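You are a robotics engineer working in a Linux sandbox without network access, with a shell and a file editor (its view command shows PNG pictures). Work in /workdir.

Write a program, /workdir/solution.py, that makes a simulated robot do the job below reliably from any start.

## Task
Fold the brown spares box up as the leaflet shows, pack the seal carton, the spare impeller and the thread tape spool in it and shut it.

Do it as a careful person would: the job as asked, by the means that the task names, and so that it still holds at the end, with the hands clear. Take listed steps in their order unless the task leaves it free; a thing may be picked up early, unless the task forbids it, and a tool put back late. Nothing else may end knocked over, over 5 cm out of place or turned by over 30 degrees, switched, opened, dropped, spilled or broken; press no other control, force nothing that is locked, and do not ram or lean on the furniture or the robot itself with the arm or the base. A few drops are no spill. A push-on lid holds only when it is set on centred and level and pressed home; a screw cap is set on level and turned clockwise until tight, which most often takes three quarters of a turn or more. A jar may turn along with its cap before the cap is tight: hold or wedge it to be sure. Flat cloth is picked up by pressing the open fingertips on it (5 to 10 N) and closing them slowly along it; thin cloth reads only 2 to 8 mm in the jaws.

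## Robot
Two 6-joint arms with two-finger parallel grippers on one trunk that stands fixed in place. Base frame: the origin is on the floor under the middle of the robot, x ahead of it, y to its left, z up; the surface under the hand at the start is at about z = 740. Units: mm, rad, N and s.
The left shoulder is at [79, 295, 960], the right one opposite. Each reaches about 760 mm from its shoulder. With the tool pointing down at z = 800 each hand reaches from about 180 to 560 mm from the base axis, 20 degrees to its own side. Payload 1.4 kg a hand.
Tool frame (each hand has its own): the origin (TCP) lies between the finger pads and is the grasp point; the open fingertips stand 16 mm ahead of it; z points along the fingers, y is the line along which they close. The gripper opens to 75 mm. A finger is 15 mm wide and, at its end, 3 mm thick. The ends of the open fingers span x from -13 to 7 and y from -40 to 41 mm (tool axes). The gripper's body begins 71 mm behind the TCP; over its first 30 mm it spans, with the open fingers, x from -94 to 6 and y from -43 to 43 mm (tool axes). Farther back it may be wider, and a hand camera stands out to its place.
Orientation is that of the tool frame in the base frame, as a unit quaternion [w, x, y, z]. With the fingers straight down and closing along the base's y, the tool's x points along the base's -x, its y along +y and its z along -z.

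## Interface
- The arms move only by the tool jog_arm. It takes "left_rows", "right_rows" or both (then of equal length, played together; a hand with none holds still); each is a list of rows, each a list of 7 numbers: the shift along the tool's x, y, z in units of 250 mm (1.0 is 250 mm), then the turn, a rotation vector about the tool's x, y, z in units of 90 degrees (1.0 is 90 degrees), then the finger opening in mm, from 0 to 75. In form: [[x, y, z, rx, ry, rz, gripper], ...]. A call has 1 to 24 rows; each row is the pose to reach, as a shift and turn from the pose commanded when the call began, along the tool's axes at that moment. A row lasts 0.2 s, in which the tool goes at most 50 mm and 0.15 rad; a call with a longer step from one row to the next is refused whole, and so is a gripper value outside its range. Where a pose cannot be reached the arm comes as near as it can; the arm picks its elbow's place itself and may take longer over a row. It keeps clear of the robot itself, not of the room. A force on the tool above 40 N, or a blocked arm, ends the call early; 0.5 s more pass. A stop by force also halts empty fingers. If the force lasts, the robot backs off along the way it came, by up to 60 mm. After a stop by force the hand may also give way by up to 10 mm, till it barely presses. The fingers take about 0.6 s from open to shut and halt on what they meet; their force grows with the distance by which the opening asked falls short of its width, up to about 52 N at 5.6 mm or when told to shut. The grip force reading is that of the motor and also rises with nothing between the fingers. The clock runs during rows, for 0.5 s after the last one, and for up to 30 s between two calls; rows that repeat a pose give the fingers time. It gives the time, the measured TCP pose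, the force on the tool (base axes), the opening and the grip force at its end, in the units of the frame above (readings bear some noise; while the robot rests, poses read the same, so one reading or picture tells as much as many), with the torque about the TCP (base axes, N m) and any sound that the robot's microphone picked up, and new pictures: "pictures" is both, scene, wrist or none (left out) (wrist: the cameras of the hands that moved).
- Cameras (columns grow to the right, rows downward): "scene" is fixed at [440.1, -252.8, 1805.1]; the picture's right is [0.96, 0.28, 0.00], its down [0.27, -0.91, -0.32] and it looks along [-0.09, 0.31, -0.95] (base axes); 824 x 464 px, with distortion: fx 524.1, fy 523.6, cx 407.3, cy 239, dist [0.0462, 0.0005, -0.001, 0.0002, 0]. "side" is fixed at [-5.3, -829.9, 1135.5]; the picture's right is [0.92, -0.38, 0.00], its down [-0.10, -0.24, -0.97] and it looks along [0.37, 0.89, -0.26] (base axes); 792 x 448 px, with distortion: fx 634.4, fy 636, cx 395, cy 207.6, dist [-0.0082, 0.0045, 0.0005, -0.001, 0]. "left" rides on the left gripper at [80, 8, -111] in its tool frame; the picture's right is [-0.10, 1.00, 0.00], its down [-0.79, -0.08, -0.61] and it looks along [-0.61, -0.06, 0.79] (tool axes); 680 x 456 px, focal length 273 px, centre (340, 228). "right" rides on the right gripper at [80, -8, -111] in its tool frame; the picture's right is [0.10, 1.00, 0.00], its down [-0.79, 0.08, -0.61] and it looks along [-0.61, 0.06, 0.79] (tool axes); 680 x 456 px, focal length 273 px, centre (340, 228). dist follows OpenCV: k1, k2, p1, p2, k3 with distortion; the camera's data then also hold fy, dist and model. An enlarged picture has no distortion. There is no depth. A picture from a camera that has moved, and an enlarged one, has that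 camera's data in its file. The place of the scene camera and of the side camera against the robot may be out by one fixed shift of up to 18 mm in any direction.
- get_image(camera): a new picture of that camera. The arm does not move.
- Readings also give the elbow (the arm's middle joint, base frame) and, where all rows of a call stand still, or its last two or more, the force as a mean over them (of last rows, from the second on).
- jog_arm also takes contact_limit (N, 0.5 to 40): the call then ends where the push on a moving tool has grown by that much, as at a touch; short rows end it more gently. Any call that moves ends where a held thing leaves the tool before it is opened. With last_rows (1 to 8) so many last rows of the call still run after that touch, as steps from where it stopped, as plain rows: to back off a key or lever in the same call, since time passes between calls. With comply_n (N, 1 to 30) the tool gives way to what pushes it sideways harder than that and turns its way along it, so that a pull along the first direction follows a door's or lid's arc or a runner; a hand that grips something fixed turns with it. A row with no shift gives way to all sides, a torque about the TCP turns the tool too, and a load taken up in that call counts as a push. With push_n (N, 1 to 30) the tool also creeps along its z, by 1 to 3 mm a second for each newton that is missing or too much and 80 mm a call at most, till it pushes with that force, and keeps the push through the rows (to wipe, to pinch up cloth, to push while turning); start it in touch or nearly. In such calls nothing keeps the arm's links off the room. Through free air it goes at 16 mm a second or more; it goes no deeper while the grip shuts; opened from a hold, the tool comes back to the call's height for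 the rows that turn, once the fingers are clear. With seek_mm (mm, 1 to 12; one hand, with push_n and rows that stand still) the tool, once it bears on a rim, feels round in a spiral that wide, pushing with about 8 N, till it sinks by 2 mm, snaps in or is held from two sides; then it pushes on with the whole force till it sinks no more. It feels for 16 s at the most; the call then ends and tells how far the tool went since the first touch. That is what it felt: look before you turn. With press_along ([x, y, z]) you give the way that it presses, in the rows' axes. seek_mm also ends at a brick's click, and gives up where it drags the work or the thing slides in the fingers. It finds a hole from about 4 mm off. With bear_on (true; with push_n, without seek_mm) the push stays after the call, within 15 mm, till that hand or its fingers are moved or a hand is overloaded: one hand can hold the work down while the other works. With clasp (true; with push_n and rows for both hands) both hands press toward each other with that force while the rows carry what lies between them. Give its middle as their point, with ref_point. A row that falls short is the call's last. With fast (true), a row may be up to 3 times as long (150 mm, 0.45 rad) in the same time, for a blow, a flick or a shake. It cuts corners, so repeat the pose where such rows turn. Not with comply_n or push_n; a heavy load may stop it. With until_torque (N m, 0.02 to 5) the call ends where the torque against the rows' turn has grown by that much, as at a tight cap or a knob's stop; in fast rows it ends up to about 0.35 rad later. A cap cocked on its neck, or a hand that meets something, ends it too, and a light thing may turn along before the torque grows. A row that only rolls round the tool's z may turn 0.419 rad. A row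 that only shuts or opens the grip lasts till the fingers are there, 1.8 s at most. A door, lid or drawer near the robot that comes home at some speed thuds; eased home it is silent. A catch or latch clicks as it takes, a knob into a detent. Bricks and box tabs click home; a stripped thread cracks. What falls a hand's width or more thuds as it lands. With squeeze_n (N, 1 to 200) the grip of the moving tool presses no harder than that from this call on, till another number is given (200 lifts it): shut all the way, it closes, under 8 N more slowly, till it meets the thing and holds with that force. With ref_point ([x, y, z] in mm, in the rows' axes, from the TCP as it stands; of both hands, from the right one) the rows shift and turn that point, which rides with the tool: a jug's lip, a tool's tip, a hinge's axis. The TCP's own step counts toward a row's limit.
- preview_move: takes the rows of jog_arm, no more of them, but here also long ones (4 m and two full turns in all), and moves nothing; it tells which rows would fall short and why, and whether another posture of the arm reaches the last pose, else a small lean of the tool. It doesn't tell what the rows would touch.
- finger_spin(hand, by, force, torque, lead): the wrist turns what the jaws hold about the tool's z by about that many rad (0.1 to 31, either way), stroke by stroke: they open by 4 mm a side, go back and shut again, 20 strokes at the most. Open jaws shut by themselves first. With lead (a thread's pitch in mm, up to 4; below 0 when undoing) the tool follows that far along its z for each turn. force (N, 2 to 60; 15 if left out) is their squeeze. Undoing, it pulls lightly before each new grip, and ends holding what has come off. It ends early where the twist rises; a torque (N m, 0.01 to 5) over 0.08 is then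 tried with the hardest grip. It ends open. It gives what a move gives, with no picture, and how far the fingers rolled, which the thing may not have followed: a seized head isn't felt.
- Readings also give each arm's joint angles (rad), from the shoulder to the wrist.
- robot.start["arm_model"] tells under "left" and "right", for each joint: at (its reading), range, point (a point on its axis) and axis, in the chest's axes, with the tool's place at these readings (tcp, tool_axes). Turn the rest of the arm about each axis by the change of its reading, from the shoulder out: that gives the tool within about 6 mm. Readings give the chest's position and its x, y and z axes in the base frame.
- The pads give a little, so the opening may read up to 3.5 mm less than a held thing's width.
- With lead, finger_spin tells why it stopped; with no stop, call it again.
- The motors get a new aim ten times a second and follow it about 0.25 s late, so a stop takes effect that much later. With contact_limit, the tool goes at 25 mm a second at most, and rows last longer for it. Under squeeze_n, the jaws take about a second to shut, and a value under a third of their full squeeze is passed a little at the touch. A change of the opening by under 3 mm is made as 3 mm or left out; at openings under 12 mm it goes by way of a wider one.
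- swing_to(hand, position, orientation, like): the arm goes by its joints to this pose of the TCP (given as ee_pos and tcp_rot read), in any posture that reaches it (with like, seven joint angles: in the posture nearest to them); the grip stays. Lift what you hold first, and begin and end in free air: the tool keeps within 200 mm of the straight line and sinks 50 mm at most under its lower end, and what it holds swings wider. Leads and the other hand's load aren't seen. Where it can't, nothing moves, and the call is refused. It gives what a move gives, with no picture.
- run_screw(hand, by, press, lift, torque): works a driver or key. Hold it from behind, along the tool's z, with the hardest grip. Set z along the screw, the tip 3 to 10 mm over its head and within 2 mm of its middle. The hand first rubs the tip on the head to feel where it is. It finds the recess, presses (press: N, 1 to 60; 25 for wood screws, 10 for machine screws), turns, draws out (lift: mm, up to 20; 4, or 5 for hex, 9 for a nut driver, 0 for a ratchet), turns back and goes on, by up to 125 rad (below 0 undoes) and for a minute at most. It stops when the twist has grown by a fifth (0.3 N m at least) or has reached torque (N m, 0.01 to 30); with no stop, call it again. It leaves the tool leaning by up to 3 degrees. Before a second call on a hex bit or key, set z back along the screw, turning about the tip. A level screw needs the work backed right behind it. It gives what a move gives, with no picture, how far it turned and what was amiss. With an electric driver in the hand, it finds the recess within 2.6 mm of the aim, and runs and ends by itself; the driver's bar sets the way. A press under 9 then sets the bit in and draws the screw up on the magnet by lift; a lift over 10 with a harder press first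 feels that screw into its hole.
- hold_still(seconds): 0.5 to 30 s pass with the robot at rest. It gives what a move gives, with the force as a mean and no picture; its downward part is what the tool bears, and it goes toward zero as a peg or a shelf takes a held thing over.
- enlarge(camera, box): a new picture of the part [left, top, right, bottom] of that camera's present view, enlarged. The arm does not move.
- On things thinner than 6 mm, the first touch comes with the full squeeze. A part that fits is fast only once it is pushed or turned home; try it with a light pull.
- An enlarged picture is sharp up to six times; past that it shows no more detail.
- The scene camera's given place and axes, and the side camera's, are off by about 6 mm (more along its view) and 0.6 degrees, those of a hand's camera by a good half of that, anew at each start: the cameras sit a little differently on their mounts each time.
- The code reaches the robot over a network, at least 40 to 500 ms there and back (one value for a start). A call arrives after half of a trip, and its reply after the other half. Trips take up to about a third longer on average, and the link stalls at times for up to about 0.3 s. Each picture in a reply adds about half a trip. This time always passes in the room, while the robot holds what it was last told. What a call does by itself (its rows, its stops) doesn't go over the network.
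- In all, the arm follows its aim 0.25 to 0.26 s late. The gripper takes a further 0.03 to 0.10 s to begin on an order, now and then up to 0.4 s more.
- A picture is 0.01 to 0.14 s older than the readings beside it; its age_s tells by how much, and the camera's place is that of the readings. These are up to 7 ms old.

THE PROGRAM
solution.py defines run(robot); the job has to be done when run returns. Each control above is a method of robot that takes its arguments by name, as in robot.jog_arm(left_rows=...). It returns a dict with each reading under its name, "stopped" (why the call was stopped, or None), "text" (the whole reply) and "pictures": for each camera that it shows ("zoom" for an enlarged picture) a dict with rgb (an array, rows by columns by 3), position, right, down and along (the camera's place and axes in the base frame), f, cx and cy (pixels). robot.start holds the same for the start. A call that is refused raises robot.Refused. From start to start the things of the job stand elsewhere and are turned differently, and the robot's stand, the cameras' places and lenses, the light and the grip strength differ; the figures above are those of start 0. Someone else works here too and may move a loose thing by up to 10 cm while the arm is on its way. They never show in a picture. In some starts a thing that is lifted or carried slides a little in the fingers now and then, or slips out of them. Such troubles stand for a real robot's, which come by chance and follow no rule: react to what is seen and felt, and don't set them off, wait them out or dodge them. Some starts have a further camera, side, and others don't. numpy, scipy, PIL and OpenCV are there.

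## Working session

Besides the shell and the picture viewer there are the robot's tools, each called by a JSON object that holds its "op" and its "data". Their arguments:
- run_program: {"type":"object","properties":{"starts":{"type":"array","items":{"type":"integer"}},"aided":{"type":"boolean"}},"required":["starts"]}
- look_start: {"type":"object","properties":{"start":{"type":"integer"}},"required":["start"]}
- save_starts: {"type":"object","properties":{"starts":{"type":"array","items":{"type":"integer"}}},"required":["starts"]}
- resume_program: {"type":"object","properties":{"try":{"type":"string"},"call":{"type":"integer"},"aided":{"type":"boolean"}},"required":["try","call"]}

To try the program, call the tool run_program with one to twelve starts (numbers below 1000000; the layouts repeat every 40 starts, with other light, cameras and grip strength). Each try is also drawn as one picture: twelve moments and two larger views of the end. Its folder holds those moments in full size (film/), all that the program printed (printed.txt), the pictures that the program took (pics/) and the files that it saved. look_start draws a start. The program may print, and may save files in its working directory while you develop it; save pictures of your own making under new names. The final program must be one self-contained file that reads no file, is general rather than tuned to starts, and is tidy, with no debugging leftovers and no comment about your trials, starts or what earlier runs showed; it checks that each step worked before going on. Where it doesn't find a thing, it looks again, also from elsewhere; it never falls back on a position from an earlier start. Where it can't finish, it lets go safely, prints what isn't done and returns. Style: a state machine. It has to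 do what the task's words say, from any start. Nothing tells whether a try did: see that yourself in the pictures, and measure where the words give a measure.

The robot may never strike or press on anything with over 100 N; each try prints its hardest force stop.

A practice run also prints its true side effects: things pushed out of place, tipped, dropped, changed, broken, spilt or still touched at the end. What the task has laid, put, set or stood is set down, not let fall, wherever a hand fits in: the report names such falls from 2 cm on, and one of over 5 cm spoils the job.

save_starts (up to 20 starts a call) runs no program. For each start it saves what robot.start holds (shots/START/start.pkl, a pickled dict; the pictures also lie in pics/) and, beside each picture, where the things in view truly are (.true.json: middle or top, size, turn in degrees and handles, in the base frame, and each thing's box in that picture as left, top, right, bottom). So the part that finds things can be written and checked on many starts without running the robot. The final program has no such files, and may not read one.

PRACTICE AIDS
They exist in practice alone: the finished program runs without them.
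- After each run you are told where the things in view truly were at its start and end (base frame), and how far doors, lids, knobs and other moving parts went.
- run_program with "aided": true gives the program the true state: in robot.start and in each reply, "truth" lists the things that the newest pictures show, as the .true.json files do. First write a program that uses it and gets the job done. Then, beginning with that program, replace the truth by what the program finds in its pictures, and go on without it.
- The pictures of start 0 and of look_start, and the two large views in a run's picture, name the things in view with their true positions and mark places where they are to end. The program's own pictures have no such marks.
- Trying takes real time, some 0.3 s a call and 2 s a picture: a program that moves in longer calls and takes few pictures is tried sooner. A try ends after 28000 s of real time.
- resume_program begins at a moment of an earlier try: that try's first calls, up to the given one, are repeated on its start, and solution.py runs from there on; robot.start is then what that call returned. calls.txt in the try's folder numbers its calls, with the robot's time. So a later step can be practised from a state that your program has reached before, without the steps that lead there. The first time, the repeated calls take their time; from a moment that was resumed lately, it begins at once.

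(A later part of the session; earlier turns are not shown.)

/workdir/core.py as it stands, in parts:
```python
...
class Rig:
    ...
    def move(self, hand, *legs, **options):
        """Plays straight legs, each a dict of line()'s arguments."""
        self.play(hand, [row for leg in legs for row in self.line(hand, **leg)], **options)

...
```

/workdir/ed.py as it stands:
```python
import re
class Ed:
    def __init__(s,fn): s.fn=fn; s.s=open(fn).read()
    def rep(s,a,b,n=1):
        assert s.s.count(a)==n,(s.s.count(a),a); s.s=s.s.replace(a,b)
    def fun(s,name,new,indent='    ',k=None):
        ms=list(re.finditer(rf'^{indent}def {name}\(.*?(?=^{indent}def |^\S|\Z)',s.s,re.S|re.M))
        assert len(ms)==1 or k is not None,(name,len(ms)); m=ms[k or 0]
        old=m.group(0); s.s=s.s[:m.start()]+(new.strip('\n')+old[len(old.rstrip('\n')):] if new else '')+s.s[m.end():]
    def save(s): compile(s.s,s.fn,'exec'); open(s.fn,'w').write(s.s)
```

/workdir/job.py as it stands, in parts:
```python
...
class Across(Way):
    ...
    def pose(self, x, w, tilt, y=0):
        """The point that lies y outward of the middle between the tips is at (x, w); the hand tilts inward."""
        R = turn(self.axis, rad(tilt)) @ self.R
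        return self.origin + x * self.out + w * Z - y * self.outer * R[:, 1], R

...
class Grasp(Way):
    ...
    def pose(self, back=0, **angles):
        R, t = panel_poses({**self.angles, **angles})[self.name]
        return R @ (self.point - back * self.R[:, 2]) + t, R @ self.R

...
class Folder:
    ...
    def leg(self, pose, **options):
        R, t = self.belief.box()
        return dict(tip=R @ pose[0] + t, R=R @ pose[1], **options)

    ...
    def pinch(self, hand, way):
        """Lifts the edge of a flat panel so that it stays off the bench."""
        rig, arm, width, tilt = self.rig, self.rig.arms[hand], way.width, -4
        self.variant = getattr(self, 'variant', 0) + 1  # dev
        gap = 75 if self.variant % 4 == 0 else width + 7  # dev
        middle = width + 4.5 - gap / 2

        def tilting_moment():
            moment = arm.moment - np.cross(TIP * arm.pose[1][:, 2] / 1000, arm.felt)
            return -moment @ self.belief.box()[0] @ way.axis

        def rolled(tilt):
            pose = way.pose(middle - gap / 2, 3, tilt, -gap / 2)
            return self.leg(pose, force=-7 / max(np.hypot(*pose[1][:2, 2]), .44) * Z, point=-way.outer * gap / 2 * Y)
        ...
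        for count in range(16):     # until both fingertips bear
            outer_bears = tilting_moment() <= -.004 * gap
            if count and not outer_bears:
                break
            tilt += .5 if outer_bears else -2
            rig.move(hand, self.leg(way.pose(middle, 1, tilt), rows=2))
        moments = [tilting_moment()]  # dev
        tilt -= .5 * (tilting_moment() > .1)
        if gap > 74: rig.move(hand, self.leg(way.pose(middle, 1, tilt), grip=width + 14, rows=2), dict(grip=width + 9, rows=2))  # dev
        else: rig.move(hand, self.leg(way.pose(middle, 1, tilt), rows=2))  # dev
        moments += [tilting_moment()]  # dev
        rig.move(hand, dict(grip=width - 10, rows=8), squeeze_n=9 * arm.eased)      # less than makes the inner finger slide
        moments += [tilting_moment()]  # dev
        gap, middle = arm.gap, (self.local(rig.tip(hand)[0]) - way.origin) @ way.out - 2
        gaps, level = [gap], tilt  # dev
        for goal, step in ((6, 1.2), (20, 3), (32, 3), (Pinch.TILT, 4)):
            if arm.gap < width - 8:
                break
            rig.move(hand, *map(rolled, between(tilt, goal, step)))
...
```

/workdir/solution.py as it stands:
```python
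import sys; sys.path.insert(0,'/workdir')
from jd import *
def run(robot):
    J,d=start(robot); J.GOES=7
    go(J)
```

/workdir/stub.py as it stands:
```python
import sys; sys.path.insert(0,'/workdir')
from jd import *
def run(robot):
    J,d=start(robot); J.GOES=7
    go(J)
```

```bash
cd /workdir && cat > p2.py <<'EOF'
from ed import Ed
e=Ed('job.py')
e.rep("""        self.variant = getattr(self, 'variant', 0) + 1  # dev
        gap = 75 if self.variant % 4 == 0 else width + 7  # dev
""","""        gap = width + 7
        self.variant = getattr(self, 'variant', 0) + 1  # dev
        gap = 75 if self.variant % 4 == 0 else gap  # dev
""")
e.rep("""        if gap > 74: rig.move(hand, self.leg(way.pose(middle, 1, tilt), grip=width + 14, rows=2), dict(grip=width + 9, rows=2))  # dev
        else: rig.move(hand, self.leg(way.pose(middle, 1, tilt), rows=2))  # dev
""","""        if gap > 74: rig.move(hand, self.leg(way.pose(middle, 1, tilt), grip=width + 14, rows=2), dict(grip=width + 9, rows=2))  # dev
        rig.move(hand, self.leg(way.pose(middle, 1, tilt), rows=2))
""")
e.save()
EOF
python p2.py; sleep 420; cat d3.txt | cut -c1-330
```

```text
0 >S(340,220,149) L.r >(380,100,109) >(380,100,69) R.l >(380,140,39) RB.l >(380,180,19) LB.l I.l LF.r >(280,140,359) RF.r >(380,160,49) >(380,140,89) >(380,140,119) >(340,200,149) F.l >(380,260,159) >(400,280,169) flap.l >(420,240,149) LW.r >(460,80,39) RW.l >(380,160,29) RW.l >(400,240,29) shut.l impe.l >(400,200,29) cart.r >(3
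1 L.l >(440,80,23) L.l >(380,80,43) R.l >(380,80,33) RB.l >(360,120,13) LB.l I.l LF.r >(340,80,3) RF.r F.r flap.l >(380,40,23) RW.l >(540,40,53) LW.l >(380,160,33) RW.l >(400,220,13) shut.l >(360,180,13) impe.r >(380,160,13) cart.r >(380,120,13) spoo.r >(380,220,13) shut.l [] 420c 30s
2 L.l >(400,80,45) R.l >(400,100,35) RB.l >(440,120,15) LB.l I.l LF.r >(340,80,5) RF.r >(420,160,115) >(380,180,155) F.l LW.r >(380,220,175) flap.l >(520,220,95) RW.l >(420,280,45) RW.l >(420,280,35) shut.l >(380,160,35) impe.r cart.r >(380,120,35) spoo.r >(440,180,15) shut.l [] 405c 28s
3 >S(420,260,158) R.l >(440,260,128) R.l >(420,260,108) L.l >(400,260,38) RB.l LB.l I.l >(360,220,38) LF.r >(300,140,358) RF.r >(360,360,198) F.l flap.l >(420,240,148) LW.r >(520,240,98) RW.l >(420,260,38) RW.l >(460,260,28) shut.l impe.l cart.l >(360,120,28) spoo.r >(380,60,358) shut.l [] 411c 28s
4 L.l >(480,100,28) L.l >(440,100,58) R.l >(420,100,38) RB.l >(420,160,18) LB.l I.l LF.r >(460,180,118) RF.l >(400,260,168) F.l >(420,260,168) flap.l >(420,240,148) LW.r >(560,240,88) RW.l >(420,260,38) RW.l >(420,300,38) shut.l >(420,140,38) impe.r cart.l >(420,80,38) spoo.r >(420,20,348) shut.l [] 413c 30s
5 R.r >(340,80,260) L.l >(400,80,220) RB.r >(340,60,190) LB.r I.l LF.l RF.l F.l flap.r >(400,60,160) LW.r >(540,60,140) RW.r >(380,40,230) RW.r >(380,80,220) shut.r impe.r cart.r spoo.r shut.r ['While shutting the lid: a wing does not go in.'] 379c 23s
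6 R.l >(400,200,139) L.r >(400,240,109) R.l >(380,180,49) RB.l >(400,240,29) LB.l I.l >(380,200,29) LF.r >(340,120,349) RF.r >(400,200,109) >(360,240,159) F.l >(400,260,169) flap.l >(420,240,149) LW.r >(520,240,89) RW.l >(420,260,39) RW.l >(420,260,29) shut.l >(360,180,29) impe.r cart.r spoo.l >(400,240,29) shut.l [] 419c 30s
7 >S(460,140,359) L.l >(420,120,29) R.l >(460,100,49) L.l >(480,100,39) RB.l >(500,120,19) LB.l I.r LF.r >(420,60,339) RF.r >(420,160,149) >(420,180,159) F.l LW.r >(420,180,169) flap.l >(560,140,89) RW.l >(420,260,39) RW.l >(420,260,29) shut.l >(420,140,29) impe.r cart.r >(420,80,29) spoo.r >(420,20,349) shut.l [] 422c 29s
8 R.l >(320,180,28) R.l ASIDE ASIDE ASIDE >(380,20,38) >(420,0,48) L.l >(420,0,28) RB.l >(360,80,8) LB.l I.l LF.r >(340,60,8) RF.r F.r flap.l >(400,40,28) RW.l >(540,-140,48) >(560,-140,48) LW.l >(400,-200,138) LW.r >(400,-200,158) shut.r impe.r cart.r spoo.r shut.r [] 439c 29s
9 L.r >(420,-20,330) R.r >(380,100,260) L.l >(420,120,220) RB.r >(400,60,160) LB.r I.l RF.l LF.l F.l LW.r >(420,80,170) flap.r >(600,40,130) RW.r >(400,180,20) RW.l shut.l >(400,140,20) impe.r cart.r ASIDE >(400,100,20) spoo.r >(440,220,20) shut.l [] 420c 25s
10 R.l >(420,0,45) L.l >(420,0,25) RB.l >(400,40,5) LB.l I.r LF.r >(380,40,5) RF.r F.r flap.l >(440,20,35) RW.l >(520,0,105) LW.r >(380,160,35) RW.l >(420,200,15) shut.l >(380,160,15) impe.r cart.r >(380,120,15) spoo.r >(440,180,15) shut.l [] 396c 27s
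11 >S(280,240,359) R.l >(340,200,29) R.l >(380,200,59) L.l RB.l >(400,200,29) LB.l I.l LF.r >(280,140,359) RF.r >(400,280,79) >(360,280,139) >(320,280,159) F.l >(300,300,179) flap.l >(420,240,149) LW.r >(500,240,89) RW.l >(420,260,39) RW.l >(420,260,29) shut.l impe.l cart.l spoo.l shut.l [] 409c 26s
12 R.l >(460,200,214) R.l >(420,200,234) L.l >(400,180,224) RB.r >(400,220,294) >(420,220,304) LB.l >(440,220,314) I.l >(360,220,24) LF.r >(440,180,114) RF.l >(360,280,154) >(360,280,164) F.l >(400,320,164) flap.l >(440,260,144) LW.r >(540,280,104) RW.l >(420,280,44) RW.l >(420,280,34) shut.l >(360,180,34) impe.r cart.r spoo.l >
13 L.l >(360,60,33) R.l RB.l >(360,120,13) LB.l I.l LF.r >(320,80,13) RF.r F.r >(360,80,13) flap.l >(380,40,23) RW.l >(540,40,53) LW.l >(380,160,33) RW.l >(400,220,13) shut.l >(360,180,13) impe.r >(380,160,13) cart.r >(380,120,13) spoo.r >(380,220,13) shut.l [] 410c 28s
14 L.r >(440,140,328) L.r >(360,60,318) R.r >(400,80,318) LB.l >(400,80,328) RB.l I.l >(420,60,338) RF.r >(400,100,8) LF.r >(360,80,18) F.r >(360,80,8) flap.l >(400,80,28) RW.l >(540,100,68) LW.l >(400,200,38) RW.l >(400,220,28) shut.l >(360,180,28) impe.r ASIDE cart.r >(360,120,28) spoo.r >(400,220,28) shut.l [] 445c 33s
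15 R.l >(420,40,44) L.l >(440,40,34) RB.l >(460,80,14) LB.l I.r LF.r >(400,60,344) RF.r >(360,80,14) F.r >(380,80,14) flap.l >(420,40,34) RW.l >(540,40,54) LW.l >(380,160,34) RW.l >(400,240,14) shut.l >(360,180,14) impe.r >(380,160,14) cart.r >(380,120,14) spoo.r >(360,80,344) shut.l [] 413c 33s
16 >S(440,140,351) L.r >(440,160,331) L.r >(380,240,291) R.l >(400,240,311) LB.l >(400,240,321) RB.l >(420,240,321) I.l >(380,200,271) RF.r >(380,240,231) LF.l >(420,240,221) F.l >(400,220,211) flap.r >(400,220,151) LW.r >(520,220,91) RW.l >(420,280,41) RW.l >(420,280,31) shut.l ASIDE >(360,180,31) impe.r cart.r >(360,120,31) sp
17 >S(480,160,6) L.l >(480,180,36) L.l >(440,140,56) R.l >(420,200,26) RB.l LB.l I.l >(420,180,26) LF.r >(460,180,116) RF.l >(420,240,166) F.l flap.l >(420,240,146) LW.r >(560,240,86) RW.l >(420,300,46) RW.l >(420,300,36) shut.l impe.l >(420,200,36) cart.r PULLED ASIDE >(420,80,36) spoo.r >(420,20,346) shut.l [] 432c 30s
18 ASIDE ASIDE >S(460,80,356) L.r >(400,80,26) R.l >(440,80,56) L.l >(440,100,36) RB.l >(440,100,16) LB.l I.r LF.r >(400,60,346) RF.r >(400,20,356) F.r flap.l >(400,-60,26) RW.l >(600,20,56) LW.l >(400,180,26) RW.l >(440,220,16) shut.l >(420,140,16) impe.r cart.r >(400,100,16) spoo.r >(400,80,336) shut.l [] 449c 33s
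19 L.l >(440,100,22) L.l >(380,100,42) R.l RB.l >(400,120,12) LB.l I.l LF.r >(340,60,12) RF.r >(340,80,12) F.r >(340,80,2) flap.l >(420,80,32) RW.l >(540,80,62) LW.l >(400,200,42) RW.l >(440,220,22) shut.l ASIDE >(420,140,22) impe.r cart.r >(400,100,22) spoo.r >(360,40,352) shut.l [] 425c 28s
20 R.r >(420,180,50) L.l >(380,180,50) RB.l >(400,200,30) LB.l I.l LF.r >(340,120,350) RF.r >(340,80,10) F.r >(360,80,10) flap.l >(440,40,30) RW.l >(540,120,70) LW.l >(400,200,40) RW.l >(420,220,10) shut.l >(380,160,10) impe.r cart.r >(380,120,10) spoo.r >(380,120,330) shut.l ['While shutting the lid: a wing does not go in.'] 39
21 >S(340,80,343) R.r >(420,100,43) L.l RB.l >(400,120,13) LB.l I.l LF.r >(360,80,353) RF.r >(340,100,23) F.r >(340,100,13) flap.l >(380,20,23) RW.l >(500,160,93) LW.l >(400,200,33) RW.l >(400,200,23) shut.l impe.l cart.r spoo.l shut.l [] 388c 24s
22 R.l >(360,120,43) >(380,160,63) L.l >(380,180,53) RB.l >(400,220,33) LB.l I.l >(380,200,33) LF.r >(300,120,3) RF.r >(320,80,13) F.r >(360,80,13) flap.l >(380,20,23) RW.l >(500,160,93) LW.l >(400,200,33) RW.l >(400,200,23) shut.l >(380,160,23) impe.r ASIDE cart.r >(380,120,23) spoo.r >(400,200,23) shut.l [] 421c 29s
23 L.r >(440,120,334) L.r >(400,220,284) R.l >(420,220,304) LB.l >(420,180,314) RB.l I.l >(380,100,344) RF.r >(380,140,14) LF.r >(400,240,164) F.l flap.l >(400,200,154) LW.r >(520,200,94) RW.l >(420,280,44) RW.l >(420,280,34) shut.l ASIDE >(360,180,34) impe.r cart.r spoo.l >(400,200,24) shut.l [] 427c 29s
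24 L.l >(380,220,214) L.l >(340,220,244) R.l >(380,200,224) RB.r >(320,200,284) >(340,260,324) LB.l >(360,260,344) I.l >(360,220,24) LF.r >(400,320,134) RF.l >(400,340,184) F.l flap.l >(440,260,144) LW.r >(520,260,104) RW.l >(420,280,44) RW.l >(420,280,34) shut.l impe.l >(380,220,34) cart.r >(340,140,24) spoo.r >(360,260,24) shu
25 >S(300,280,337) R.l >(340,380,327) R.l ASIDE ASIDE ASIDE >(360,40,357) >(400,-140,97) L.r >(420,-20,27) RB.l >(380,-20,357) LB.l I.r RF.r LF.r F.r flap.l >(400,-40,27) RW.l >(540,-160,87) LW.r >(400,-20,37) >(360,120,27) RW.l >(380,100,337) shut.l impe.r cart.r spoo.r shut.l [] 438c 33s
26 R.l >(420,40,42) L.l >(420,60,32) RB.l >(460,60,12) LB.l I.r LF.r >(400,80,342) RF.r >(420,80,12) >(400,60,22) F.r >(420,80,22) flap.l >(420,80,32) RW.l >(540,80,62) LW.l >(400,200,42) RW.l >(440,220,22) shut.l >(420,140,22) impe.r cart.r spoo.l >(420,200,22) shut.l [] 394c 26s
27 >S(320,320,341) R.l >(340,360,321) R.l >(420,380,311) L.l >(420,360,321) LB.l >(420,360,341) RB.l I.l >(380,360,91) >(380,360,141) RF.l >(380,320,151) LF.l >(340,360,181) F.l flap.l >(500,360,91) LW.l RW.l >(420,320,41) RW.l shut.l impe.l cart.l spoo.l shut.l [] 397c 24s
```

```bash
cd /workdir && sleep 100; tail -n 12 d3.txt | sed 's/.*\(\[.*\)/\1/' ; head -28 d3.txt | sed 's/.*\(\[.*\)/\1/' | grep -v '^\[\]'; cp stub.py solution.py; cat jd.py; cat summ.py
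```

```text
[] 394c 26s
[] 397c 24s
[] 447c 30s
[] 454c 35s
[] 455c 32s
[] 418c 29s
[] 414c 27s
[] 411c 28s
[] 438c 34s
[] 422c 31s
[] 433c 28s
[] 394c 26s
['While shutting the lid: a wing does not go in.'] 379c 23s
['While shutting the lid: a wing does not go in.'] 399c 29s
import sys; sys.path.insert(0,'/workdir')
from dev import *
import job,time
from job import *
def hook(J,d):
    def note(*a,hand=None,truth=False):
        if a==('SAVE',):
            if DUMP[0]: d.save(); print('SAVE',J.rig.robot.n)
            return
        t=' '.join(str(round(x,2) if isinstance(x,float) else x) for x in a)
        d.say(t,hand) if truth and d.aided else print(t)
    Folder.note=Carrier.note=staticmethod(note)
def start(robot,name=None,aided=True,dump=True):
    """name: pickle file of a saved Job"""
    DUMP[0]=dump and type(robot).__name__!='Fake'
    if name is None: J=Job(Count(robot)); extra=None
    else:
        J,n,extra=pickle.load(open(name if '/' in name else glob.glob(f'/workdir/runs/{name[:3]}_start{name.split("_")[1]}/s{name.split("_")[2]}.pkl')[0],'rb')); J.rig.robot=Count(robot,n)
        if type(robot).__name__=='Fake':
            for h,a in J.rig.arms.items(): robot.cmd[h]=a.command; robot.q[h]=a.q; robot.g[h]=a.gap
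    for k in('chosen','failed'): J.folder.planner.__dict__.setdefault(k,[])
    d=Dev(J.rig,aided and 'truth' in robot.start); hook(J,d)
    if extra: d.ang={**extra[0],**d.ang}; d.th={**extra[1],**d.th}; d.said=extra[2]
    def save():
        r=J.rig; rob=r.robot; r.robot=None; r.reply={k:v for k,v in r.reply.items() if k!='pictures'}; p=J.folder.planner; keep=p.field,p.things; p.field=p.things=p.grid=None
        pickle.dump((J,rob.n,(d.ang,d.th,d.said)),open(f's{rob.n}.pkl','wb')); r.robot=rob; p.field,p.things=keep
    for st in State:
        def wrap(fn,st=st):
            def g(self):
                b=self.belief.x[Belief.BOX]; print(f'== {st.name} call {self.rig.robot.n} t={self.rig.reply["time"]:.0f} box ({b[0]:.0f},{b[1]:.0f},{deg(b[2]):.0f})')
                if DUMP[0]: self.goes[st]-=1; save(); self.goes[st]+=1
                if STOP[0] and STOP[0](self): raise Halt
                return fn(self)
            g.orig=fn; return g
        k=st.name.lower()
        if hasattr(Job,k): fn=getattr(Job,k); setattr(Job,k,wrap(getattr(fn,'orig',fn)))
    d.save=save
    return J,d
STOP=[None]
class Halt(Exception): pass
def go(J):
    if type(J.rig.robot.robot).__name__=='Fake':
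        try: J.run()
        except Halt: print('halted')
        return
    import contextlib,traceback
    with open('log.txt','w',buffering=1) as f,contextlib.redirect_stdout(f):
        try: J.run()
        except Halt: print('halted')
        except Exception: print('CRASH',traceback.format_exc())
    L=open('log.txt').read().split('\n')
    print('\n'.join(l[:110] for l in L if l.startswith(('While','Not done','The box is','CRASH')))[-700:])
import json,pickle,glob,sys
import numpy as np
for s in range(40):
    try: t=json.load(open(f'shots/{s}/pics/000_scene.true.json'))
    except: continue
    d={x['name']:x for x in t['things']}
    st=pickle.load(open(f'shots/{s}/start.pkl','rb'))
    b=d['brown spares box']
    print(s,'box',b['centre'],b['size'],b['yaw'],'| in',d['brown spares box inside']['size'],'|',[(n[:4],d[n]['centre'],d[n]['size'],d[n]['yaw']) for n in ['seal carton','spare impeller','thread tape spool'] if n in d], list(st['pictures']), [n for n in d if not n.startswith('brown') and n not in ['seal carton','spare impeller','thread tape spool']])
st=pickle.load(open(f'shots/0/start.pkl','rb'))
for k,v in st.items():
    if k!='pictures': print(k,v)
print({k:(v if k!='rgb' else v.shape) for k,v in st['pictures']['scene'].items()})
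```

{"op": "run_program", "data": {"starts": [8,9,10,11,12,13], "aided": true}}

```text
start 8: the program ran to its end; ended at 873 s after 300 calls; force stops 0; side effects: none; picture: runs/088_start8/film.png
truly, at the start (base frame, mm): brown spares box middle [289.0, 144.0, 741.0], turned -2.0 degrees; seal carton middle [404.0, -82.0, 752.0], turned -87.0 degrees; brown spares box inside top [289.0, 146.0, 743.0], turned -2.0 degrees; spare impeller middle [283.0, -108.0, 751.0], turned 29.0 degrees; thread tape spool middle [533.0, -60.0, 749.0], turned 134.0 degrees; brown spares box right side middle [403.0, 139.0, 741.0], turned to -0.0 degrees (shut 90.0, open 0.0); brown spares box inner wall middle [283.0, -11.0, 741.0], turned to -0.0 degrees (shut 90.0, open 0.0); brown spares box right back ear middle [407.0, 232.0, 741.0], turned to 0.0 degrees (shut 90.0, open 0.0); brown spares box back wall middle [293.0, 238.0, 741.0], turned to -0.0 degrees (shut 90.0, open 0.0); brown spares box wall top middle [284.0, 19.0, 741.0], turned to -0.0 degrees (shut 90.0, open 0.0); brown spares box right front ear middle [399.0, 47.0, 741.0], turned to -0.0 degrees (shut 90.0, open 0.0); brown spares box front wall middle [285.0, 50.0, 741.0], turned to -0.0 degrees (shut 90.0, open 0.0); brown spares box right lid wing middle [399.0, 326.0, 741.0], turned to 0.0 degrees (shut 90.0, open 0.0); brown spares box lid middle [297.0, 327.0, 741.0], turned to -0.0 degrees (shut 90.0, open 0.0); brown spares box left side middle [175.0, 149.0, 741.0], turned to -0.0 degrees (shut 90.0, open 0.0); leaflet middle [605.0, 262.0, 873.0], turned -84.0 degrees
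truly, at the end (base frame, mm): brown spares box middle [244.0, 145.0, 742.0], turned -4.0 degrees; seal carton middle [404.0, -82.0, 752.0], turned -87.0 degrees; brown spares box inside top [244.0, 147.0, 743.0], turned -4.0 degrees; spare impeller middle [283.0, -108.0, 751.0], turned 29.0 degrees; thread tape spool middle [533.0, -60.0, 749.0], turned 134.0 degrees; brown spares box lid flap middle [263.0, 412.0, 742.0], turned to 0.0 degrees (shut 90.0, open 0.0); brown spares box lid middle [257.0, 328.0, 742.0], turned to 0.1 degrees (shut 90.0, open 0.0); brown spares box left lid wing middle [155.0, 338.0, 742.0], turned to 0.2 degrees (shut 90.0, open 0.0); brown spares box right lid wing middle [359.0, 324.0, 742.0], turned to 0.2 degrees (shut 90.0, open 0.0); brown spares box back wall middle [251.0, 239.0, 742.0], turned to -0.1 degrees (shut 90.0, open 0.0); brown spares box right back ear middle [351.0, 231.0, 765.0], turned to 0.0 degrees (shut 90.0, open 0.0); brown spares box left back ear middle [137.0, 246.0, 742.0], turned to 0.3 degrees (shut 90.0, open 0.0); brown spares box right side middle [345.0, 138.0, 765.0], turned to 58.9 degrees (shut 90.0, open 0.0); brown spares box left side middle [130.0, 153.0, 742.0], turned to 0.1 degrees (shut 90.0, open 0.0); leaflet middle [605.0, 262.0, 873.0], turned -84.0 degrees
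truly, parts that move: brown spares box right side turns from 90 (shut) to 0 (open) degrees: -0 at the start, -0 to 102.9 on the way, 58.9 at the end; brown spares box inner wall turns from 90 (shut) to 0 (open) degrees: -0 at the start, -0.1 to -0 on the way, -0 at the end; brown spares box right back ear turns from 90 (shut) to 0 (open) degrees: 0 at the start, 0 to 0.1 on the way, 0 at the end; brown spares box back wall turns from 90 (shut) to 0 (open) degrees: -0 at the start, -1.1 to 0.1 on the way, -0.1 at the end; brown spares box wall top turns from 90 (shut) to 0 (open) degrees: -0 at the start, -0.1 to -0 on the way, 0 at the end; brown spares box right front ear turns from 90 (shut) to 0 (open) degrees: -0 at the start, -0.1 to -0 on the way, -0.1 at the end; brown spares box front wall turns from 90 (shut) to 0 (open) degrees: -0 at the start, -0 to 0.8 on the way, 0.6 at the end; brown spares box right lid wing turns from 90 (shut) to 0 (open) degrees: 0 at the start, 0 to 0.2 on the way, 0.2 at the end
e letting go and looking anew: the box is not to be made out.
While letting go and looking anew: the box is not to be made out.
While letting go and looking anew: the box is not to be made out.
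While letting go and looking anew: the box is not to be made out.
While letting go and looking anew: the box is not to be made out.
While letting go and looking anew: the box is not to be made out.
While letting go and looking anew: the box is not to be made out.
While letting go and looking anew: the box is not to be made out.
While letting go and looking anew: the box is not to be made out.
Not done: standing the sides up; turning the back ears in; turning the front ears in; rolling the front wall o

start 9: the program ran to its end; ended at 1911 s after 902 calls; force stops 0; side effects: none; picture: runs/088_start9/film.png
truly, at the start (base frame, mm): brown spares box middle [478.0, -11.0, 741.0], turned -10.0 degrees; seal carton middle [544.0, -282.0, 752.0], turned 18.0 degrees; brown spares box inside top [478.0, -9.0, 743.0], turned -10.0 degrees; spare impeller middle [428.0, -281.0, 751.0], turned -50.0 degrees; thread tape spool middle [641.0, -167.0, 749.0], turned -95.0 degrees; brown spares box left side middle [366.0, 10.0, 741.0], turned to -0.0 degrees (shut 90.0, open 0.0); brown spares box left back ear middle [382.0, 101.0, 741.0], turned to 0.0 degrees (shut 90.0, open 0.0); brown spares box left front ear middle [349.0, -81.0, 741.0], turned to -0.0 degrees (shut 90.0, open 0.0); brown spares box left lid wing middle [410.0, 191.0, 741.0], turned to 0.0 degrees (shut 90.0, open 0.0); brown spares box back wall middle [495.0, 82.0, 741.0], turned to -0.0 degrees (shut 90.0, open 0.0); brown spares box front wall middle [461.0, -103.0, 741.0], turned to -0.0 degrees (shut 90.0, open 0.0); brown spares box wall top middle [456.0, -134.0, 741.0], turned to -0.0 degrees (shut 90.0, open 0.0); brown spares box inner wall middle [450.0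, -164.0, 741.0], turned to -0.0 degrees (shut 90.0, open 0.0); brown spares box lid middle [511.0, 170.0, 741.0], turned to -0.0 degrees (shut 90.0, open 0.0); brown spares box right side middle [590.0, -31.0, 741.0], turned to -0.0 degrees (shut 90.0, open 0.0); brown spares box right back ear middle [607.0, 60.0, 741.0], turned to 0.0 degrees (shut 90.0, open 0.0)
truly, at the end (base frame, mm): brown spares box inside top [457.0, 194.0, 743.0], turned 9.0 degrees; brown spares box back wall middle [446.0, 259.0, 769.0], turned to 87.8 degrees (shut 90.0, open 0.0); brown spares box left lid wing middle [376.0, 184.0, 773.0], turned to 89.3 degrees (shut 90.0, open 0.0); brown spares box left side middle [372.0, 178.0, 769.0], turned to 89.7 degrees (shut 90.0, open 0.0); brown spares box lid middle [456.0, 199.0, 794.0], turned to 94.7 degrees (shut 90.0, open 0.0); brown spares box wall top middle [468.0, 130.0, 797.0], turned to 83.0 degrees (shut 90.0, open 0.0); brown spares box right side middle [543.0, 206.0, 769.0], turned to 89.7 degrees (shut 90.0, open 0.0); brown spares box lid flap middle [466.0, 138.0, 768.0], turned to 85.1 degrees (shut 90.0, open 0.0); brown spares box inner wall middle [467.0, 133.0, 770.0], turned to 96.2 degrees (shut 90.0, open 0.0); brown spares box front wall middle [468.0, 126.0, 769.0], turned to 89.5 degrees (shut 90.0, open 0.0)
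truly, parts that move: brown spares box left side turns from 90 (shut) to 0 (open) degrees: -0 at the start, -0 to 146.3 on the way, 89.7 at the end; brown spares box left back ear turns from 90 (shut) to 0 (open) degrees: 0 at the start, -23.4 to 147.8 on the way, 89.5 at the end; brown spares box left front ear turns from 90 (shut) to 0 (open) degrees: -0 at the start, -23.1 to 148.3 on the way, 89.6 at the end; brown spares box left lid wing turns from 90 (shut) to 0 (open) degrees: 0 at the start, 0 to 149.7 on the way, 89.3 at the end; brown spares box back wall turns from 90 (shut) to 0 (open) degrees: -0 at the start, -1.2 to 90.4 on the way, 87.8 at the end; brown spares box front wall turns from 90 (shut) to 0 (open) degrees: -0 at the start, -1.1 to 90.4 on the way, 89.5 at the end; brown spares box wall top turns from 90 (shut) to 0 (open) degrees: -0 at the start, -1.2 to 97.6 on the way, 83 at the end; brown spares box inner wall turns from 90 (shut) to 0 (open) degrees: -0 at the start, -0.5 to 102.6 on the way, 96.2 at the end
The box is folded, packed and shut.

start 10: the program ran to its end; ended at 1936 s after 946 calls; force stops 0; side effects: none; picture: runs/088_start10/film.png
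truly, at the start (base frame, mm): brown spares box middle [392.0, -16.0, 741.0], turned 45.0 degrees; seal carton middle [253.0, -260.0, 752.0], turned 23.0 degrees; brown spares box inside top [391.0, -15.0, 743.0], turned 45.0 degrees; spare impeller middle [469.0, -253.0, 751.0], turned -74.0 degrees; thread tape spool middle [620.0, -203.0, 749.0], turned -129.0 degrees; brown spares box left back ear middle [246.0, -31.0, 741.0], turned to 0.0 degrees (shut 90.0, open 0.0); brown spares box back wall middle [326.0, 50.0, 741.0], turned to -0.0 degrees (shut 90.0, open 0.0); brown spares box left front ear middle [377.0, -162.0, 741.0], turned to -0.0 degrees (shut 90.0, open 0.0); brown spares box left lid wing middle [188.0, 43.0, 741.0], turned to 0.0 degrees (shut 90.0, open 0.0); brown spares box lid middle [263.0, 113.0, 741.0], turned to -0.0 degrees (shut 90.0, open 0.0); brown spares box left side middle [311.0, -97.0, 741.0], turned to -0.0 degrees (shut 90.0, open 0.0); brown spares box lid flap middle [203.0, 173.0, 741.0], turned to 0.0 degrees (shut 90.0, open 0.0); brown spares box right back ear middle [407.0, 130.0, 741.0], turned to 0.0 degrees (shut 90.0, open 0.0); brown spares box right lid wing middle [333.0, 188.0, 741.0], turned to 0.0 degrees (shut 90.0, open 0.0); brown spares box front wall middle [459.0, -83.0, 741.0], turned to -0.0 degrees (shut 90.0, open 0.0); brown spares box wall top middle [481.0, -105.0, 741.0], turned to -0.0 degrees (shut 90.0, open 0.0)
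truly, at the end (base frame, mm): brown spares box left lid wing middle [308.0, 79.0, 774.0], turned to 88.7 degrees (shut 90.0, open 0.0); brown spares box left side middle [302.0, 76.0, 769.0], turned to 89.7 degrees (shut 90.0, open 0.0); brown spares box back wall middle [408.0, 106.0, 769.0], turned to 87.8 degrees (shut 90.0, open 0.0)
truly, parts that move: brown spares box left back ear turns from 90 (shut) to 0 (open) degrees: 0 at the start, -25.9 to 147.4 on the way, 89.5 at the end; brown spares box back wall turns from 90 (shut) to 0 (open) degrees: -0 at the start, -1.6 to 90.4 on the way, 87.8 at the end; brown spares box left front ear turns from 90 (shut) to 0 (open) degrees: -0 at the start, -25.6 to 147.1 on the way, 89.6 at the end; brown spares box left lid wing turns from 90 (shut) to 0 (open) degrees: 0 at the start, 0 to 149.2 on the way, 88.7 at the end; brown spares box lid turns from 90 (shut) to 0 (open) degrees: -0 at the start, -0.5 to 94.4 on the way, 94.4 at the end; brown spares box left side turns from 90 (shut) to 0 (open) degrees: -0 at the start, -0 to 147.1 on the way, 89.7 at the end; brown spares box lid flap turns from 90 (shut) to 0 (open) degrees: 0 at the start, 0 to 122.5 on the way, 85.4 at the end; brown spares box right back ear turns from 90 (shut) to 0 (open) degrees: 0 at the start, -28.9 to 147.5 on the way, 89.5 at the end
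While raising the back wall: the box does not look as expected.
While raising the back wall: the box does not look as expected.
While raising the back wall: the right hand cannot reach [331.   3. 810.].
While packing the parts: the seal carton has been moved.
The box is folded, packed and shut.

start 11: the program ran to its end; ended at 367 s after 159 calls; force stops 0; side effects: none; picture: runs/088_start11/film.png
truly, at the start (base frame, mm): brown spares box middle [313.0, 235.0, 741.0], turned -1.0 degrees; seal carton middle [301.0, -77.0, 752.0], turned -96.0 degrees; brown spares box inside top [313.0, 237.0, 743.0], turned -1.0 degrees; spare impeller middle [355.0, -182.0, 751.0], turned 112.0 degrees; thread tape spool middle [480.0, -58.0, 749.0], turned -35.0 degrees; brown spares box back wall middle [314.0, 330.0, 741.0], turned to -0.0 degrees (shut 90.0, open 0.0); brown spares box inner wall middle [311.0, 80.0, 741.0], turned to -0.0 degrees (shut 90.0, open 0.0); brown spares box left side middle [199.0, 236.0, 741.0], turned to -0.0 degrees (shut 90.0, open 0.0); brown spares box front wall middle [312.0, 141.0, 741.0], turned to -0.0 degrees (shut 90.0, open 0.0); brown spares box right side middle [427.0, 234.0, 741.0], turned to -0.0 degrees (shut 90.0, open 0.0); brown spares box left back ear middle [200.0, 329.0, 741.0], turned to 0.0 degrees (shut 90.0, open 0.0); brown spares box right back ear middle [428.0, 327.0, 741.0], turned to 0.0 degrees (shut 90.0, open 0.0); brown spares box wall top middle [312.0, 110.0, 741.0], turned to -0.0 degrees (shut 90.0, open 0.0); brown spares box left front ear middle [198.0, 144.0, 741.0], turned to -0.0 degrees (shut 90.0, open 0.0); brown spares box right front ear middle [426.0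, 142.0, 741.0], turned to -0.0 degrees (shut 90.0, open 0.0); brown spares box lid middle [314.0, 419.0, 741.0], turned to -0.0 degrees (shut 90.0, open 0.0)
truly, at the end (base frame, mm): brown spares box middle [305.0, 233.0, 742.0], turned -1.0 degrees; seal carton middle [301.0, -77.0, 752.0], turned -96.0 degrees; brown spares box inside top [305.0, 235.0, 743.0], turned -1.0 degrees; spare impeller middle [355.0, -182.0, 751.0], turned 112.0 degrees; thread tape spool middle [480.0, -58.0, 749.0], turned -35.0 degrees; brown spares box lid middle [308.0, 417.0, 741.0], turned to 0.1 degrees (shut 90.0, open 0.0); brown spares box left lid wing middle [206.0, 421.0, 742.0], turned to 0.0 degrees (shut 90.0, open 0.0); brown spares box lid flap middle [309.0, 501.0, 742.0], turned to 0.0 degrees (shut 90.0, open 0.0); brown spares box back wall middle [307.0, 328.0, 742.0], turned to -0.1 degrees (shut 90.0, open 0.0); brown spares box left back ear middle [193.0, 328.0, 742.0], turned to 0.0 degrees (shut 90.0, open 0.0); brown spares box right lid wing middle [411.0, 418.0, 742.0], turned to 0.0 degrees (shut 90.0, open 0.0); brown spares box right back ear middle [408.0, 324.0, 764.0], turned to 0.1 degrees (shut 90.0, open 0.0); brown spares box left side middle [191.0, 235.0, 742.0], turned to -0.0 degrees (shut 90.0, open 0.0); brown spares box right side middle [407.0, 232.0, 765.0], turned to 56.2 degrees (shut 90.0, open 0.0); brown spares box front wall middle [304.0, 139.0, 742.0], turned to 0.3 degrees (shut 90.0, open 0.0); brown spares box left front ear middle [190.0, 143.0, 742.0], turned to 0.3 degrees (shut 90.0, open 0.0)
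truly, parts that move: brown spares box back wall turns from 90 (shut) to 0 (open) degrees: -0 at the start, -0.5 to 0.1 on the way, -0.1 at the end; brown spares box inner wall turns from 90 (shut) to 0 (open) degrees: -0 at the start, -0 to -0 on the way, -0 at the end; brown spares box left side turns from 90 (shut) to 0 (open) degrees: -0 at the start, -0 to -0 on the way, -0 at the end; brown spares box front wall turns from 90 (shut) to 0 (open) degrees: -0 at the start, -0 to 0.3 on the way, 0.3 at the end; brown spares box right side turns from 90 (shut) to 0 (open) degrees: -0 at the start, -0 to 98.8 on the way, 56.2 at the end; brown spares box left back ear turns from 90 (shut) to 0 (open) degrees: 0 at the start, 0 to 0 on the way, 0 at the end; brown spares box right back ear turns from 90 (shut) to 0 (open) degrees: 0 at the start, 0 to 0.1 on the way, 0.1 at the end; brown spares box wall top turns from 90 (shut) to 0 (open) degrees: -0 at the start, -0 to -0 on the way, -0 at the end
While standing the sides up: neither hand can slide the box.
While standing the sides up: neither hand can slide the box.
While standing the sides up: neither hand can slide the box.
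While standing the sides up: neither hand can slide the box.
While standing the sides up: neither hand can slide the box.
While standing the sides up: neither hand can slide the box.
Not done: standing the sides up; turning the back ears in; turning the front ears in; rolling the front wall o

start 12: the program ran to its end; ended at 1931 s after 930 calls; force stops 0; side effects: none; picture: runs/088_start12/film.png
truly, at the start (base frame, mm): brown spares box middle [494.0, 212.0, 741.0], turned -156.0 degrees; seal carton middle [372.0, -157.0, 752.0], turned -131.0 degrees; brown spares box inside top [495.0, 210.0, 743.0], turned -156.0 degrees; spare impeller middle [493.0, -242.0, 751.0], turned 109.0 degrees; thread tape spool middle [380.0, -46.0, 749.0], turned 3.0 degrees; brown spares box right side middle [389.0, 166.0, 741.0], turned to -0.0 degrees (shut 90.0, open 0.0); brown spares box right front ear middle [353.0, 251.0, 741.0], turned to -0.0 degrees (shut 90.0, open 0.0); brown spares box right back ear middle [427.0, 81.0, 741.0], turned to 0.0 degrees (shut 90.0, open 0.0); brown spares box front wall middle [456.0, 298.0, 741.0], turned to -0.0 degrees (shut 90.0, open 0.0); brown spares box wall top middle [444.0, 326.0, 741.0], turned to -0.0 degrees (shut 90.0, open 0.0); brown spares box inner wall middle [432.0, 354.0, 741.0], turned to -0.0 degrees (shut 90.0, open 0.0); brown spares box right lid wing middle [475.0, 0.0, 741.0], turned to 0.0 degrees (shut 90.0, open 0.0); brown spares box back wall middle [532.0, 125.0, 741.0], turned to -0.0 degrees (shut 90.0, open 0.0); brown spares box lid middle [567.0, 44.0, 741.0], turned to -0.0 degrees (shut 90.0, open 0.0); brown spares box left side middle [599.0, 257.0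, 741.0], turned to -0.0 degrees (shut 90.0, open 0.0); brown spares box left front ear middle [562.0, 342.0, 741.0], turned to -0.0 degrees (shut 90.0, open 0.0)
truly, at the end (base frame, mm): brown spares box inside top [417.0, 264.0, 743.0], turned 26.0 degrees; brown spares box back wall middle [388.0, 323.0, 769.0], turned to 87.8 degrees (shut 90.0, open 0.0); brown spares box lid middle [414.0, 269.0, 794.0], turned to 94.6 degrees (shut 90.0, open 0.0); brown spares box left lid wing middle [341.0, 231.0, 773.0], turned to 88.4 degrees (shut 90.0, open 0.0); brown spares box left side middle [340.0, 224.0, 769.0], turned to 89.7 degrees (shut 90.0, open 0.0); brown spares box right side middle [495.0, 300.0, 769.0], turned to 89.7 degrees (shut 90.0, open 0.0); brown spares box wall top middle [445.0, 205.0, 797.0], turned to 79.9 degrees (shut 90.0, open 0.0); brown spares box lid flap middle [442.0, 213.0, 768.0], turned to 85.3 degrees (shut 90.0, open 0.0); brown spares box inner wall middle [444.0, 209.0, 771.0], turned to 99.3 degrees (shut 90.0, open 0.0); brown spares box front wall middle [447.0, 202.0, 769.0], turned to 89.6 degrees (shut 90.0, open 0.0)
truly, parts that move: brown spares box right side turns from 90 (shut) to 0 (open) degrees: -0 at the start, -0 to 146.1 on the way, 89.7 at the end; brown spares box right front ear turns from 90 (shut) to 0 (open) degrees: -0 at the start, -22.6 to 147.3 on the way, 89.6 at the end; brown spares box right back ear turns from 90 (shut) to 0 (open) degrees: 0 at the start, -22.9 to 147.7 on the way, 89.5 at the end; brown spares box front wall turns from 90 (shut) to 0 (open) degrees: -0 at the start, -1.3 to 90.4 on the way, 89.6 at the end; brown spares box wall top turns from 90 (shut) to 0 (open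) degrees: -0 at the start, -1.2 to 97.2 on the way, 79.9 at the end; brown spares box inner wall turns from 90 (shut) to 0 (open) degrees: -0 at the start, -0.3 to 108.9 on the way, 99.3 at the end; brown spares box right lid wing turns from 90 (shut) to 0 (open) degrees: 0 at the start, 0 to 148.2 on the way, 88.3 at the end; brown spares box back wall turns from 90 (shut) to 0 (open) degrees: -0 at the start, -1.6 to 90.4 on the way, 87.8 at the end
While turning the back ears in: a move was stopped: out of reach.
The box is folded, packed and shut.

start 13: the program ran to its end; ended at 1660 s after 800 calls; force stops 0; side effects: none; picture: runs/088_start13/film.png
truly, at the start (base frame, mm): brown spares box middle [406.0, 45.0, 741.0], turned 13.0 degrees; seal carton middle [405.0, -351.0, 752.0], turned 149.0 degrees; brown spares box inside top [406.0, 47.0, 743.0], turned 13.0 degrees; spare impeller middle [544.0, -158.0, 751.0], turned 3.0 degrees; thread tape spool middle [392.0, -239.0, 749.0], turned 73.0 degrees; brown spares box left side middle [295.0, 19.0, 741.0], turned to -0.0 degrees (shut 90.0, open 0.0); brown spares box left back ear middle [274.0, 109.0, 741.0], turned to 0.0 degrees (shut 90.0, open 0.0); brown spares box left front ear middle [317.0, -71.0, 741.0], turned to -0.0 degrees (shut 90.0, open 0.0); brown spares box back wall middle [385.0, 137.0, 741.0], turned to -0.0 degrees (shut 90.0, open 0.0); brown spares box left lid wing middle [264.0, 203.0, 741.0], turned to 0.0 degrees (shut 90.0, open 0.0); brown spares box front wall middle [428.0, -47.0, 741.0], turned to -0.0 degrees (shut 90.0, open 0.0); brown spares box wall top middle [435.0, -77.0, 741.0], turned to -0.0 degrees (shut 90.0, open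 0.0); brown spares box lid middle [364.0, 224.0, 741.0], turned to -0.0 degrees (shut 90.0, open 0.0); brown spares box inner wall middle [442.0, -106.0, 741.0], turned to -0.0 degrees (shut 90.0, open 0.0); brown spares box right side middle [517.0, 71.0, 741.0], turned to -0.0 degrees (shut 90.0, open 0.0); brown spares box right back ear middle [496.0, 161.0, 741.0], turned to 0.0 degrees (shut 90.0, open 0.0)
truly, at the end (base frame, mm): brown spares box inside top [369.0, 257.0, 743.0], turned 13.0 degrees; brown spares box back wall middle [354.0, 321.0, 769.0], turned to 88.8 degrees (shut 90.0, open 0.0); brown spares box lid middle [368.0, 262.0, 793.0], turned to 94.2 degrees (shut 90.0, open 0.0); brown spares box left lid wing middle [288.0, 241.0, 773.0], turned to 88.1 degrees (shut 90.0, open 0.0); brown spares box left side middle [285.0, 236.0, 769.0], turned to 89.7 degrees (shut 90.0, open 0.0); brown spares box right lid wing middle [448.0, 279.0, 773.0], turned to 89.2 degrees (shut 90.0, open 0.0); brown spares box right side middle [453.0, 276.0, 769.0], turned to 89.7 degrees (shut 90.0, open 0.0); brown spares box wall top middle [384.0, 194.0, 797.0], turned to 82.6 degrees (shut 90.0, open 0.0); brown spares box lid flap middle [382.0, 202.0, 767.0], turned to 85.7 degrees (shut 90.0, open 0.0); brown spares box inner wall middle [383.0, 198.0, 770.0], turned to 96.6 degrees (shut 90.0, open 0.0); brown spares box front wall middle [385.0, 191.0, 769.0], turned to 89.5 degrees (shut 90.0, open 0.0)
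truly, parts that move: brown spares box left side turns from 90 (shut) to 0 (open) degrees: -0 at the start, -0 to 145.1 on the way, 89.7 at the end; brown spares box left back ear turns from 90 (shut) to 0 (open) degrees: 0 at the start, -20.1 to 147.9 on the way, 89.5 at the end; brown spares box left front ear turns from 90 (shut) to 0 (open) degrees: -0 at the start, -19.9 to 148 on the way, 89.6 at the end; brown spares box back wall turns from 90 (shut) to 0 (open) degrees: -0 at the start, -0.8 to 90.4 on the way, 88.8 at the end; brown spares box left lid wing turns from 90 (shut) to 0 (open) degrees: 0 at the start, 0 to 147.8 on the way, 88.1 at the end; brown spares box front wall turns from 90 (shut) to 0 (open) degrees: -0 at the start, -1.7 to 90.5 on the way, 89.5 at the end; brown spares box wall top turns from 90 (shut) to 0 (open) degrees: -0 at the start, -1.2 to 97.9 on the way, 82.6 at the end; brown spares box lid turns from 90 (shut) to 0 (open) degrees: -0 at the start, -0.6 to 94.2 on the way, 94.2 at the end
The box is folded, packed and shut.
```

```bash
cd /workdir
cut -c1-230 runs/088_start8/log.txt | head -60; echo ------; cut -c1-230 runs/088_start11/log.txt | head -50; grep -h "^pinched" runs/088_*/log.txt | cut -c1-200 | head -5
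```

```text
== SURVEY call 0 t=0 box (0,0,0)
  (look000 scene 0.84)
  (look001 left 0.70)
  (look002 right 0.74)
== SIDES call 13 t=43 box (279,91,-3)
plan left ('R', -1, 35, 0, 104) None
  (look003 left 0.00)
While standing the sides up: the box does not look as expected.
== RECOVER call 16 t=49 box (279,91,-3)
  (look004 scene 0.85)
  (look005 left 0.79)
  (look006 right 0.69)
== SIDES call 26 t=81 box (283,132,-2)
plan left ('R', 1, -12, 0, 104) None
pinched narrow R -3.5 1 1.0 -0.03 0.01 0.32 [56.2, 56.0, 44.4] {'R': 1.0} [289, 144] -2.0
 seen {'R': '-1+-5.4'} fit 0.99 {} [287, 144] -2.0
pinched narrow R -3.0 2 1.0 0.02 0.08 0.15 [57.6, 54.8, 46.4] {'R': 3.4} [287, 145] -2.0
 seen {'R': '-1+-5.3'} fit 0.98 {} [280, 145] -3.0
pinched wide R -3.0 2 0.82 0.0 0.32 0.36 [58.2, 55.4, 52.0, 44.8] {'R': 7.0} [276, 147] -3.0
 seen {'R': '18+-5.1'} fit 0.99 {} [273, 147] -3.0
  (look013 left 0.74)
 seen {'R': '10+-3.2'} fit 0.91 {} [270, 147] -3.0
pinched narrow R -2.5 3 0.77 -0.03 0.26 0.4 [54.4, 54.2, 51.2, 49.2, 49.2] {'R': 53.4} [271, 147] -3.0
 seen {'R': '20+-5.4'} fit 0.97 {'R': 22.1} [270, 147] -3.0
  (look017 left 0.75)
  # 125 stopped in row 2 (left hand): the held thing left the tool; the commanded pose is now the measured one
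  (look018 left 0.89)
 seen {'R': '23+-5.4'} fit 0.96 {'R': 28.7} [245, 146] -4.0
  (look019 left 0.70)
  # 139 stopped in row 5 (left hand): the held thing left the tool; the commanded pose is now the measured one
 held 18.47 {'R': 102.9} [240, 140] -4.0 [73.4 -4.5 41.7] F[0.1 1.1 3.9] g2.0/58.9
  (look020 left 0.76)
 seen {'R': '60+-2.5'} fit 0.76 {'R': 58.9} [244, 145] -4.0
== SIDES call 149 t=387 box (243,137,-5)
slide left ('R', -1, 15) [320. 180.] 25.46
  (look021 left 0.00)
While standing the sides up: the box does not look as expected.
== RECOVER call 153 t=397 box (243,137,-5)
  (look022 scene 0.00)
  (look023 left 0.00)
  (look024 right 0.00)
While letting go and looking anew: the box is not to be made out.
== RECOVER call 164 t=432 box (243,138,-5)
  (look025 scene 0.00)
  (look026 left 0.00)
  (look027 right 0.00)
While letting go and looking anew: the box is not to be made out.
== RECOVER call 175 t=467 box (243,138,-5)
  (look028 scene 0.00)
  (look029 left 0.00)
  (look030 right 0.00)
While letting go and looking anew: the box is not to be made out.
== RECOVER call 186 t=503 box (243,138,-5)
  (look031 scene 0.00)
  (look032 left 0.00)
  (look033 right 0.00)
While letting go and looking anew: the box is not to be made out.
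== RECOVER call 197 t=538 box (243,138,-5)
  (look034 scene 0.00)
  (look035 left 0.00)
------
== SURVEY call 0 t=0 box (0,0,0)
== SIDES call 14 t=38 box (308,237,-0)
plan left ('R', 1, -12, 0, 104) None
pinched narrow R -2.5 3 1.0 0.02 0.04 0.16 [56.7, 56.7, 45.0] {'R': 2.3} [313, 236] 0.0
 seen {'R': '-1+-4.6'} fit 0.99 {} [311, 236] 0.0
pinched narrow R -2.5 4 0.92 0.46 -0.45 0.16 [53.3, 53.3, 52.7, 50.5, 50.5] {'R': 46.2} [313, 236] 0.0
 seen {'R': '19+-5.7'} fit 0.97 {'R': 19.4} [312, 236] 0.0
  (look007 left 0.85)
  # 71 stopped in row 5 (left hand): the held thing left the tool; the commanded pose is now the measured one
 held 13.87 {'R': 98.8} [299, 234] -1.0 [67.6 -2.2 48.4] F[-4.8  2.6 13.4] g2.2/53.8
 seen {'R': '56+-2.3'} fit 1.00 {'R': 56.2} [305, 233] -1.0
== SIDES call 81 t=171 box (295,236,-0)
While standing the sides up: neither hand can slide the box.
== RECOVER call 82 t=171 box (295,236,-0)
== SIDES call 95 t=204 box (294,236,-0)
While standing the sides up: neither hand can slide the box.
== RECOVER call 96 t=204 box (294,236,-0)
== SIDES call 107 t=234 box (294,236,-0)
While standing the sides up: neither hand can slide the box.
== RECOVER call 108 t=234 box (294,236,-0)
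== SIDES call 119 t=264 box (294,236,-0)
While standing the sides up: neither hand can slide the box.
== RECOVER call 120 t=264 box (294,236,-0)
== SIDES call 131 t=294 box (294,236,-0)
While standing the sides up: neither hand can slide the box.
== RECOVER call 132 t=294 box (294,236,-0)
== SIDES call 143 t=324 box (294,236,-0)
While standing the sides up: neither hand can slide the box.
== RECOVER call 144 t=324 box (294,236,-0)
Not done: standing the sides up; turning the back ears in; turning the front ears in; rolling the front wall over the ears; folding the wings and the flap; raising the back wall; packing the parts; shutting the lid
pinched narrow R -2.5 3 1.0 -0.06 -0.07 0.14 [57.4, 57.2, 45.8] {'R': 1.1} [392, -16] 45.0
pinched narrow R -3.0 2 1.0 -0.16 -0.11 0.16 [55.4, 55.2, 43.6] {'R': 3.2} [392, -15] 45.0
pinched narrow R -3.0 2 1.0 -0.2 -0.2 0.04 [55.2, 55.0, 49.6, 48.8, 48.8] {'R': 50.3} [388, -18] 44.0
pinched wide L -3.0 2 1.0 -0.17 -0.03 0.21 [60.0, 59.8, 44.6] {'L': 1.4} [420, -23] 44.0
pinched narrow L -2.5 3 1.0 -0.08 -0.06 0.07 [56.2, 54.0, 53.6, 50.8, 50.8] {'L': 46.8} [420, -23] 44.0
```

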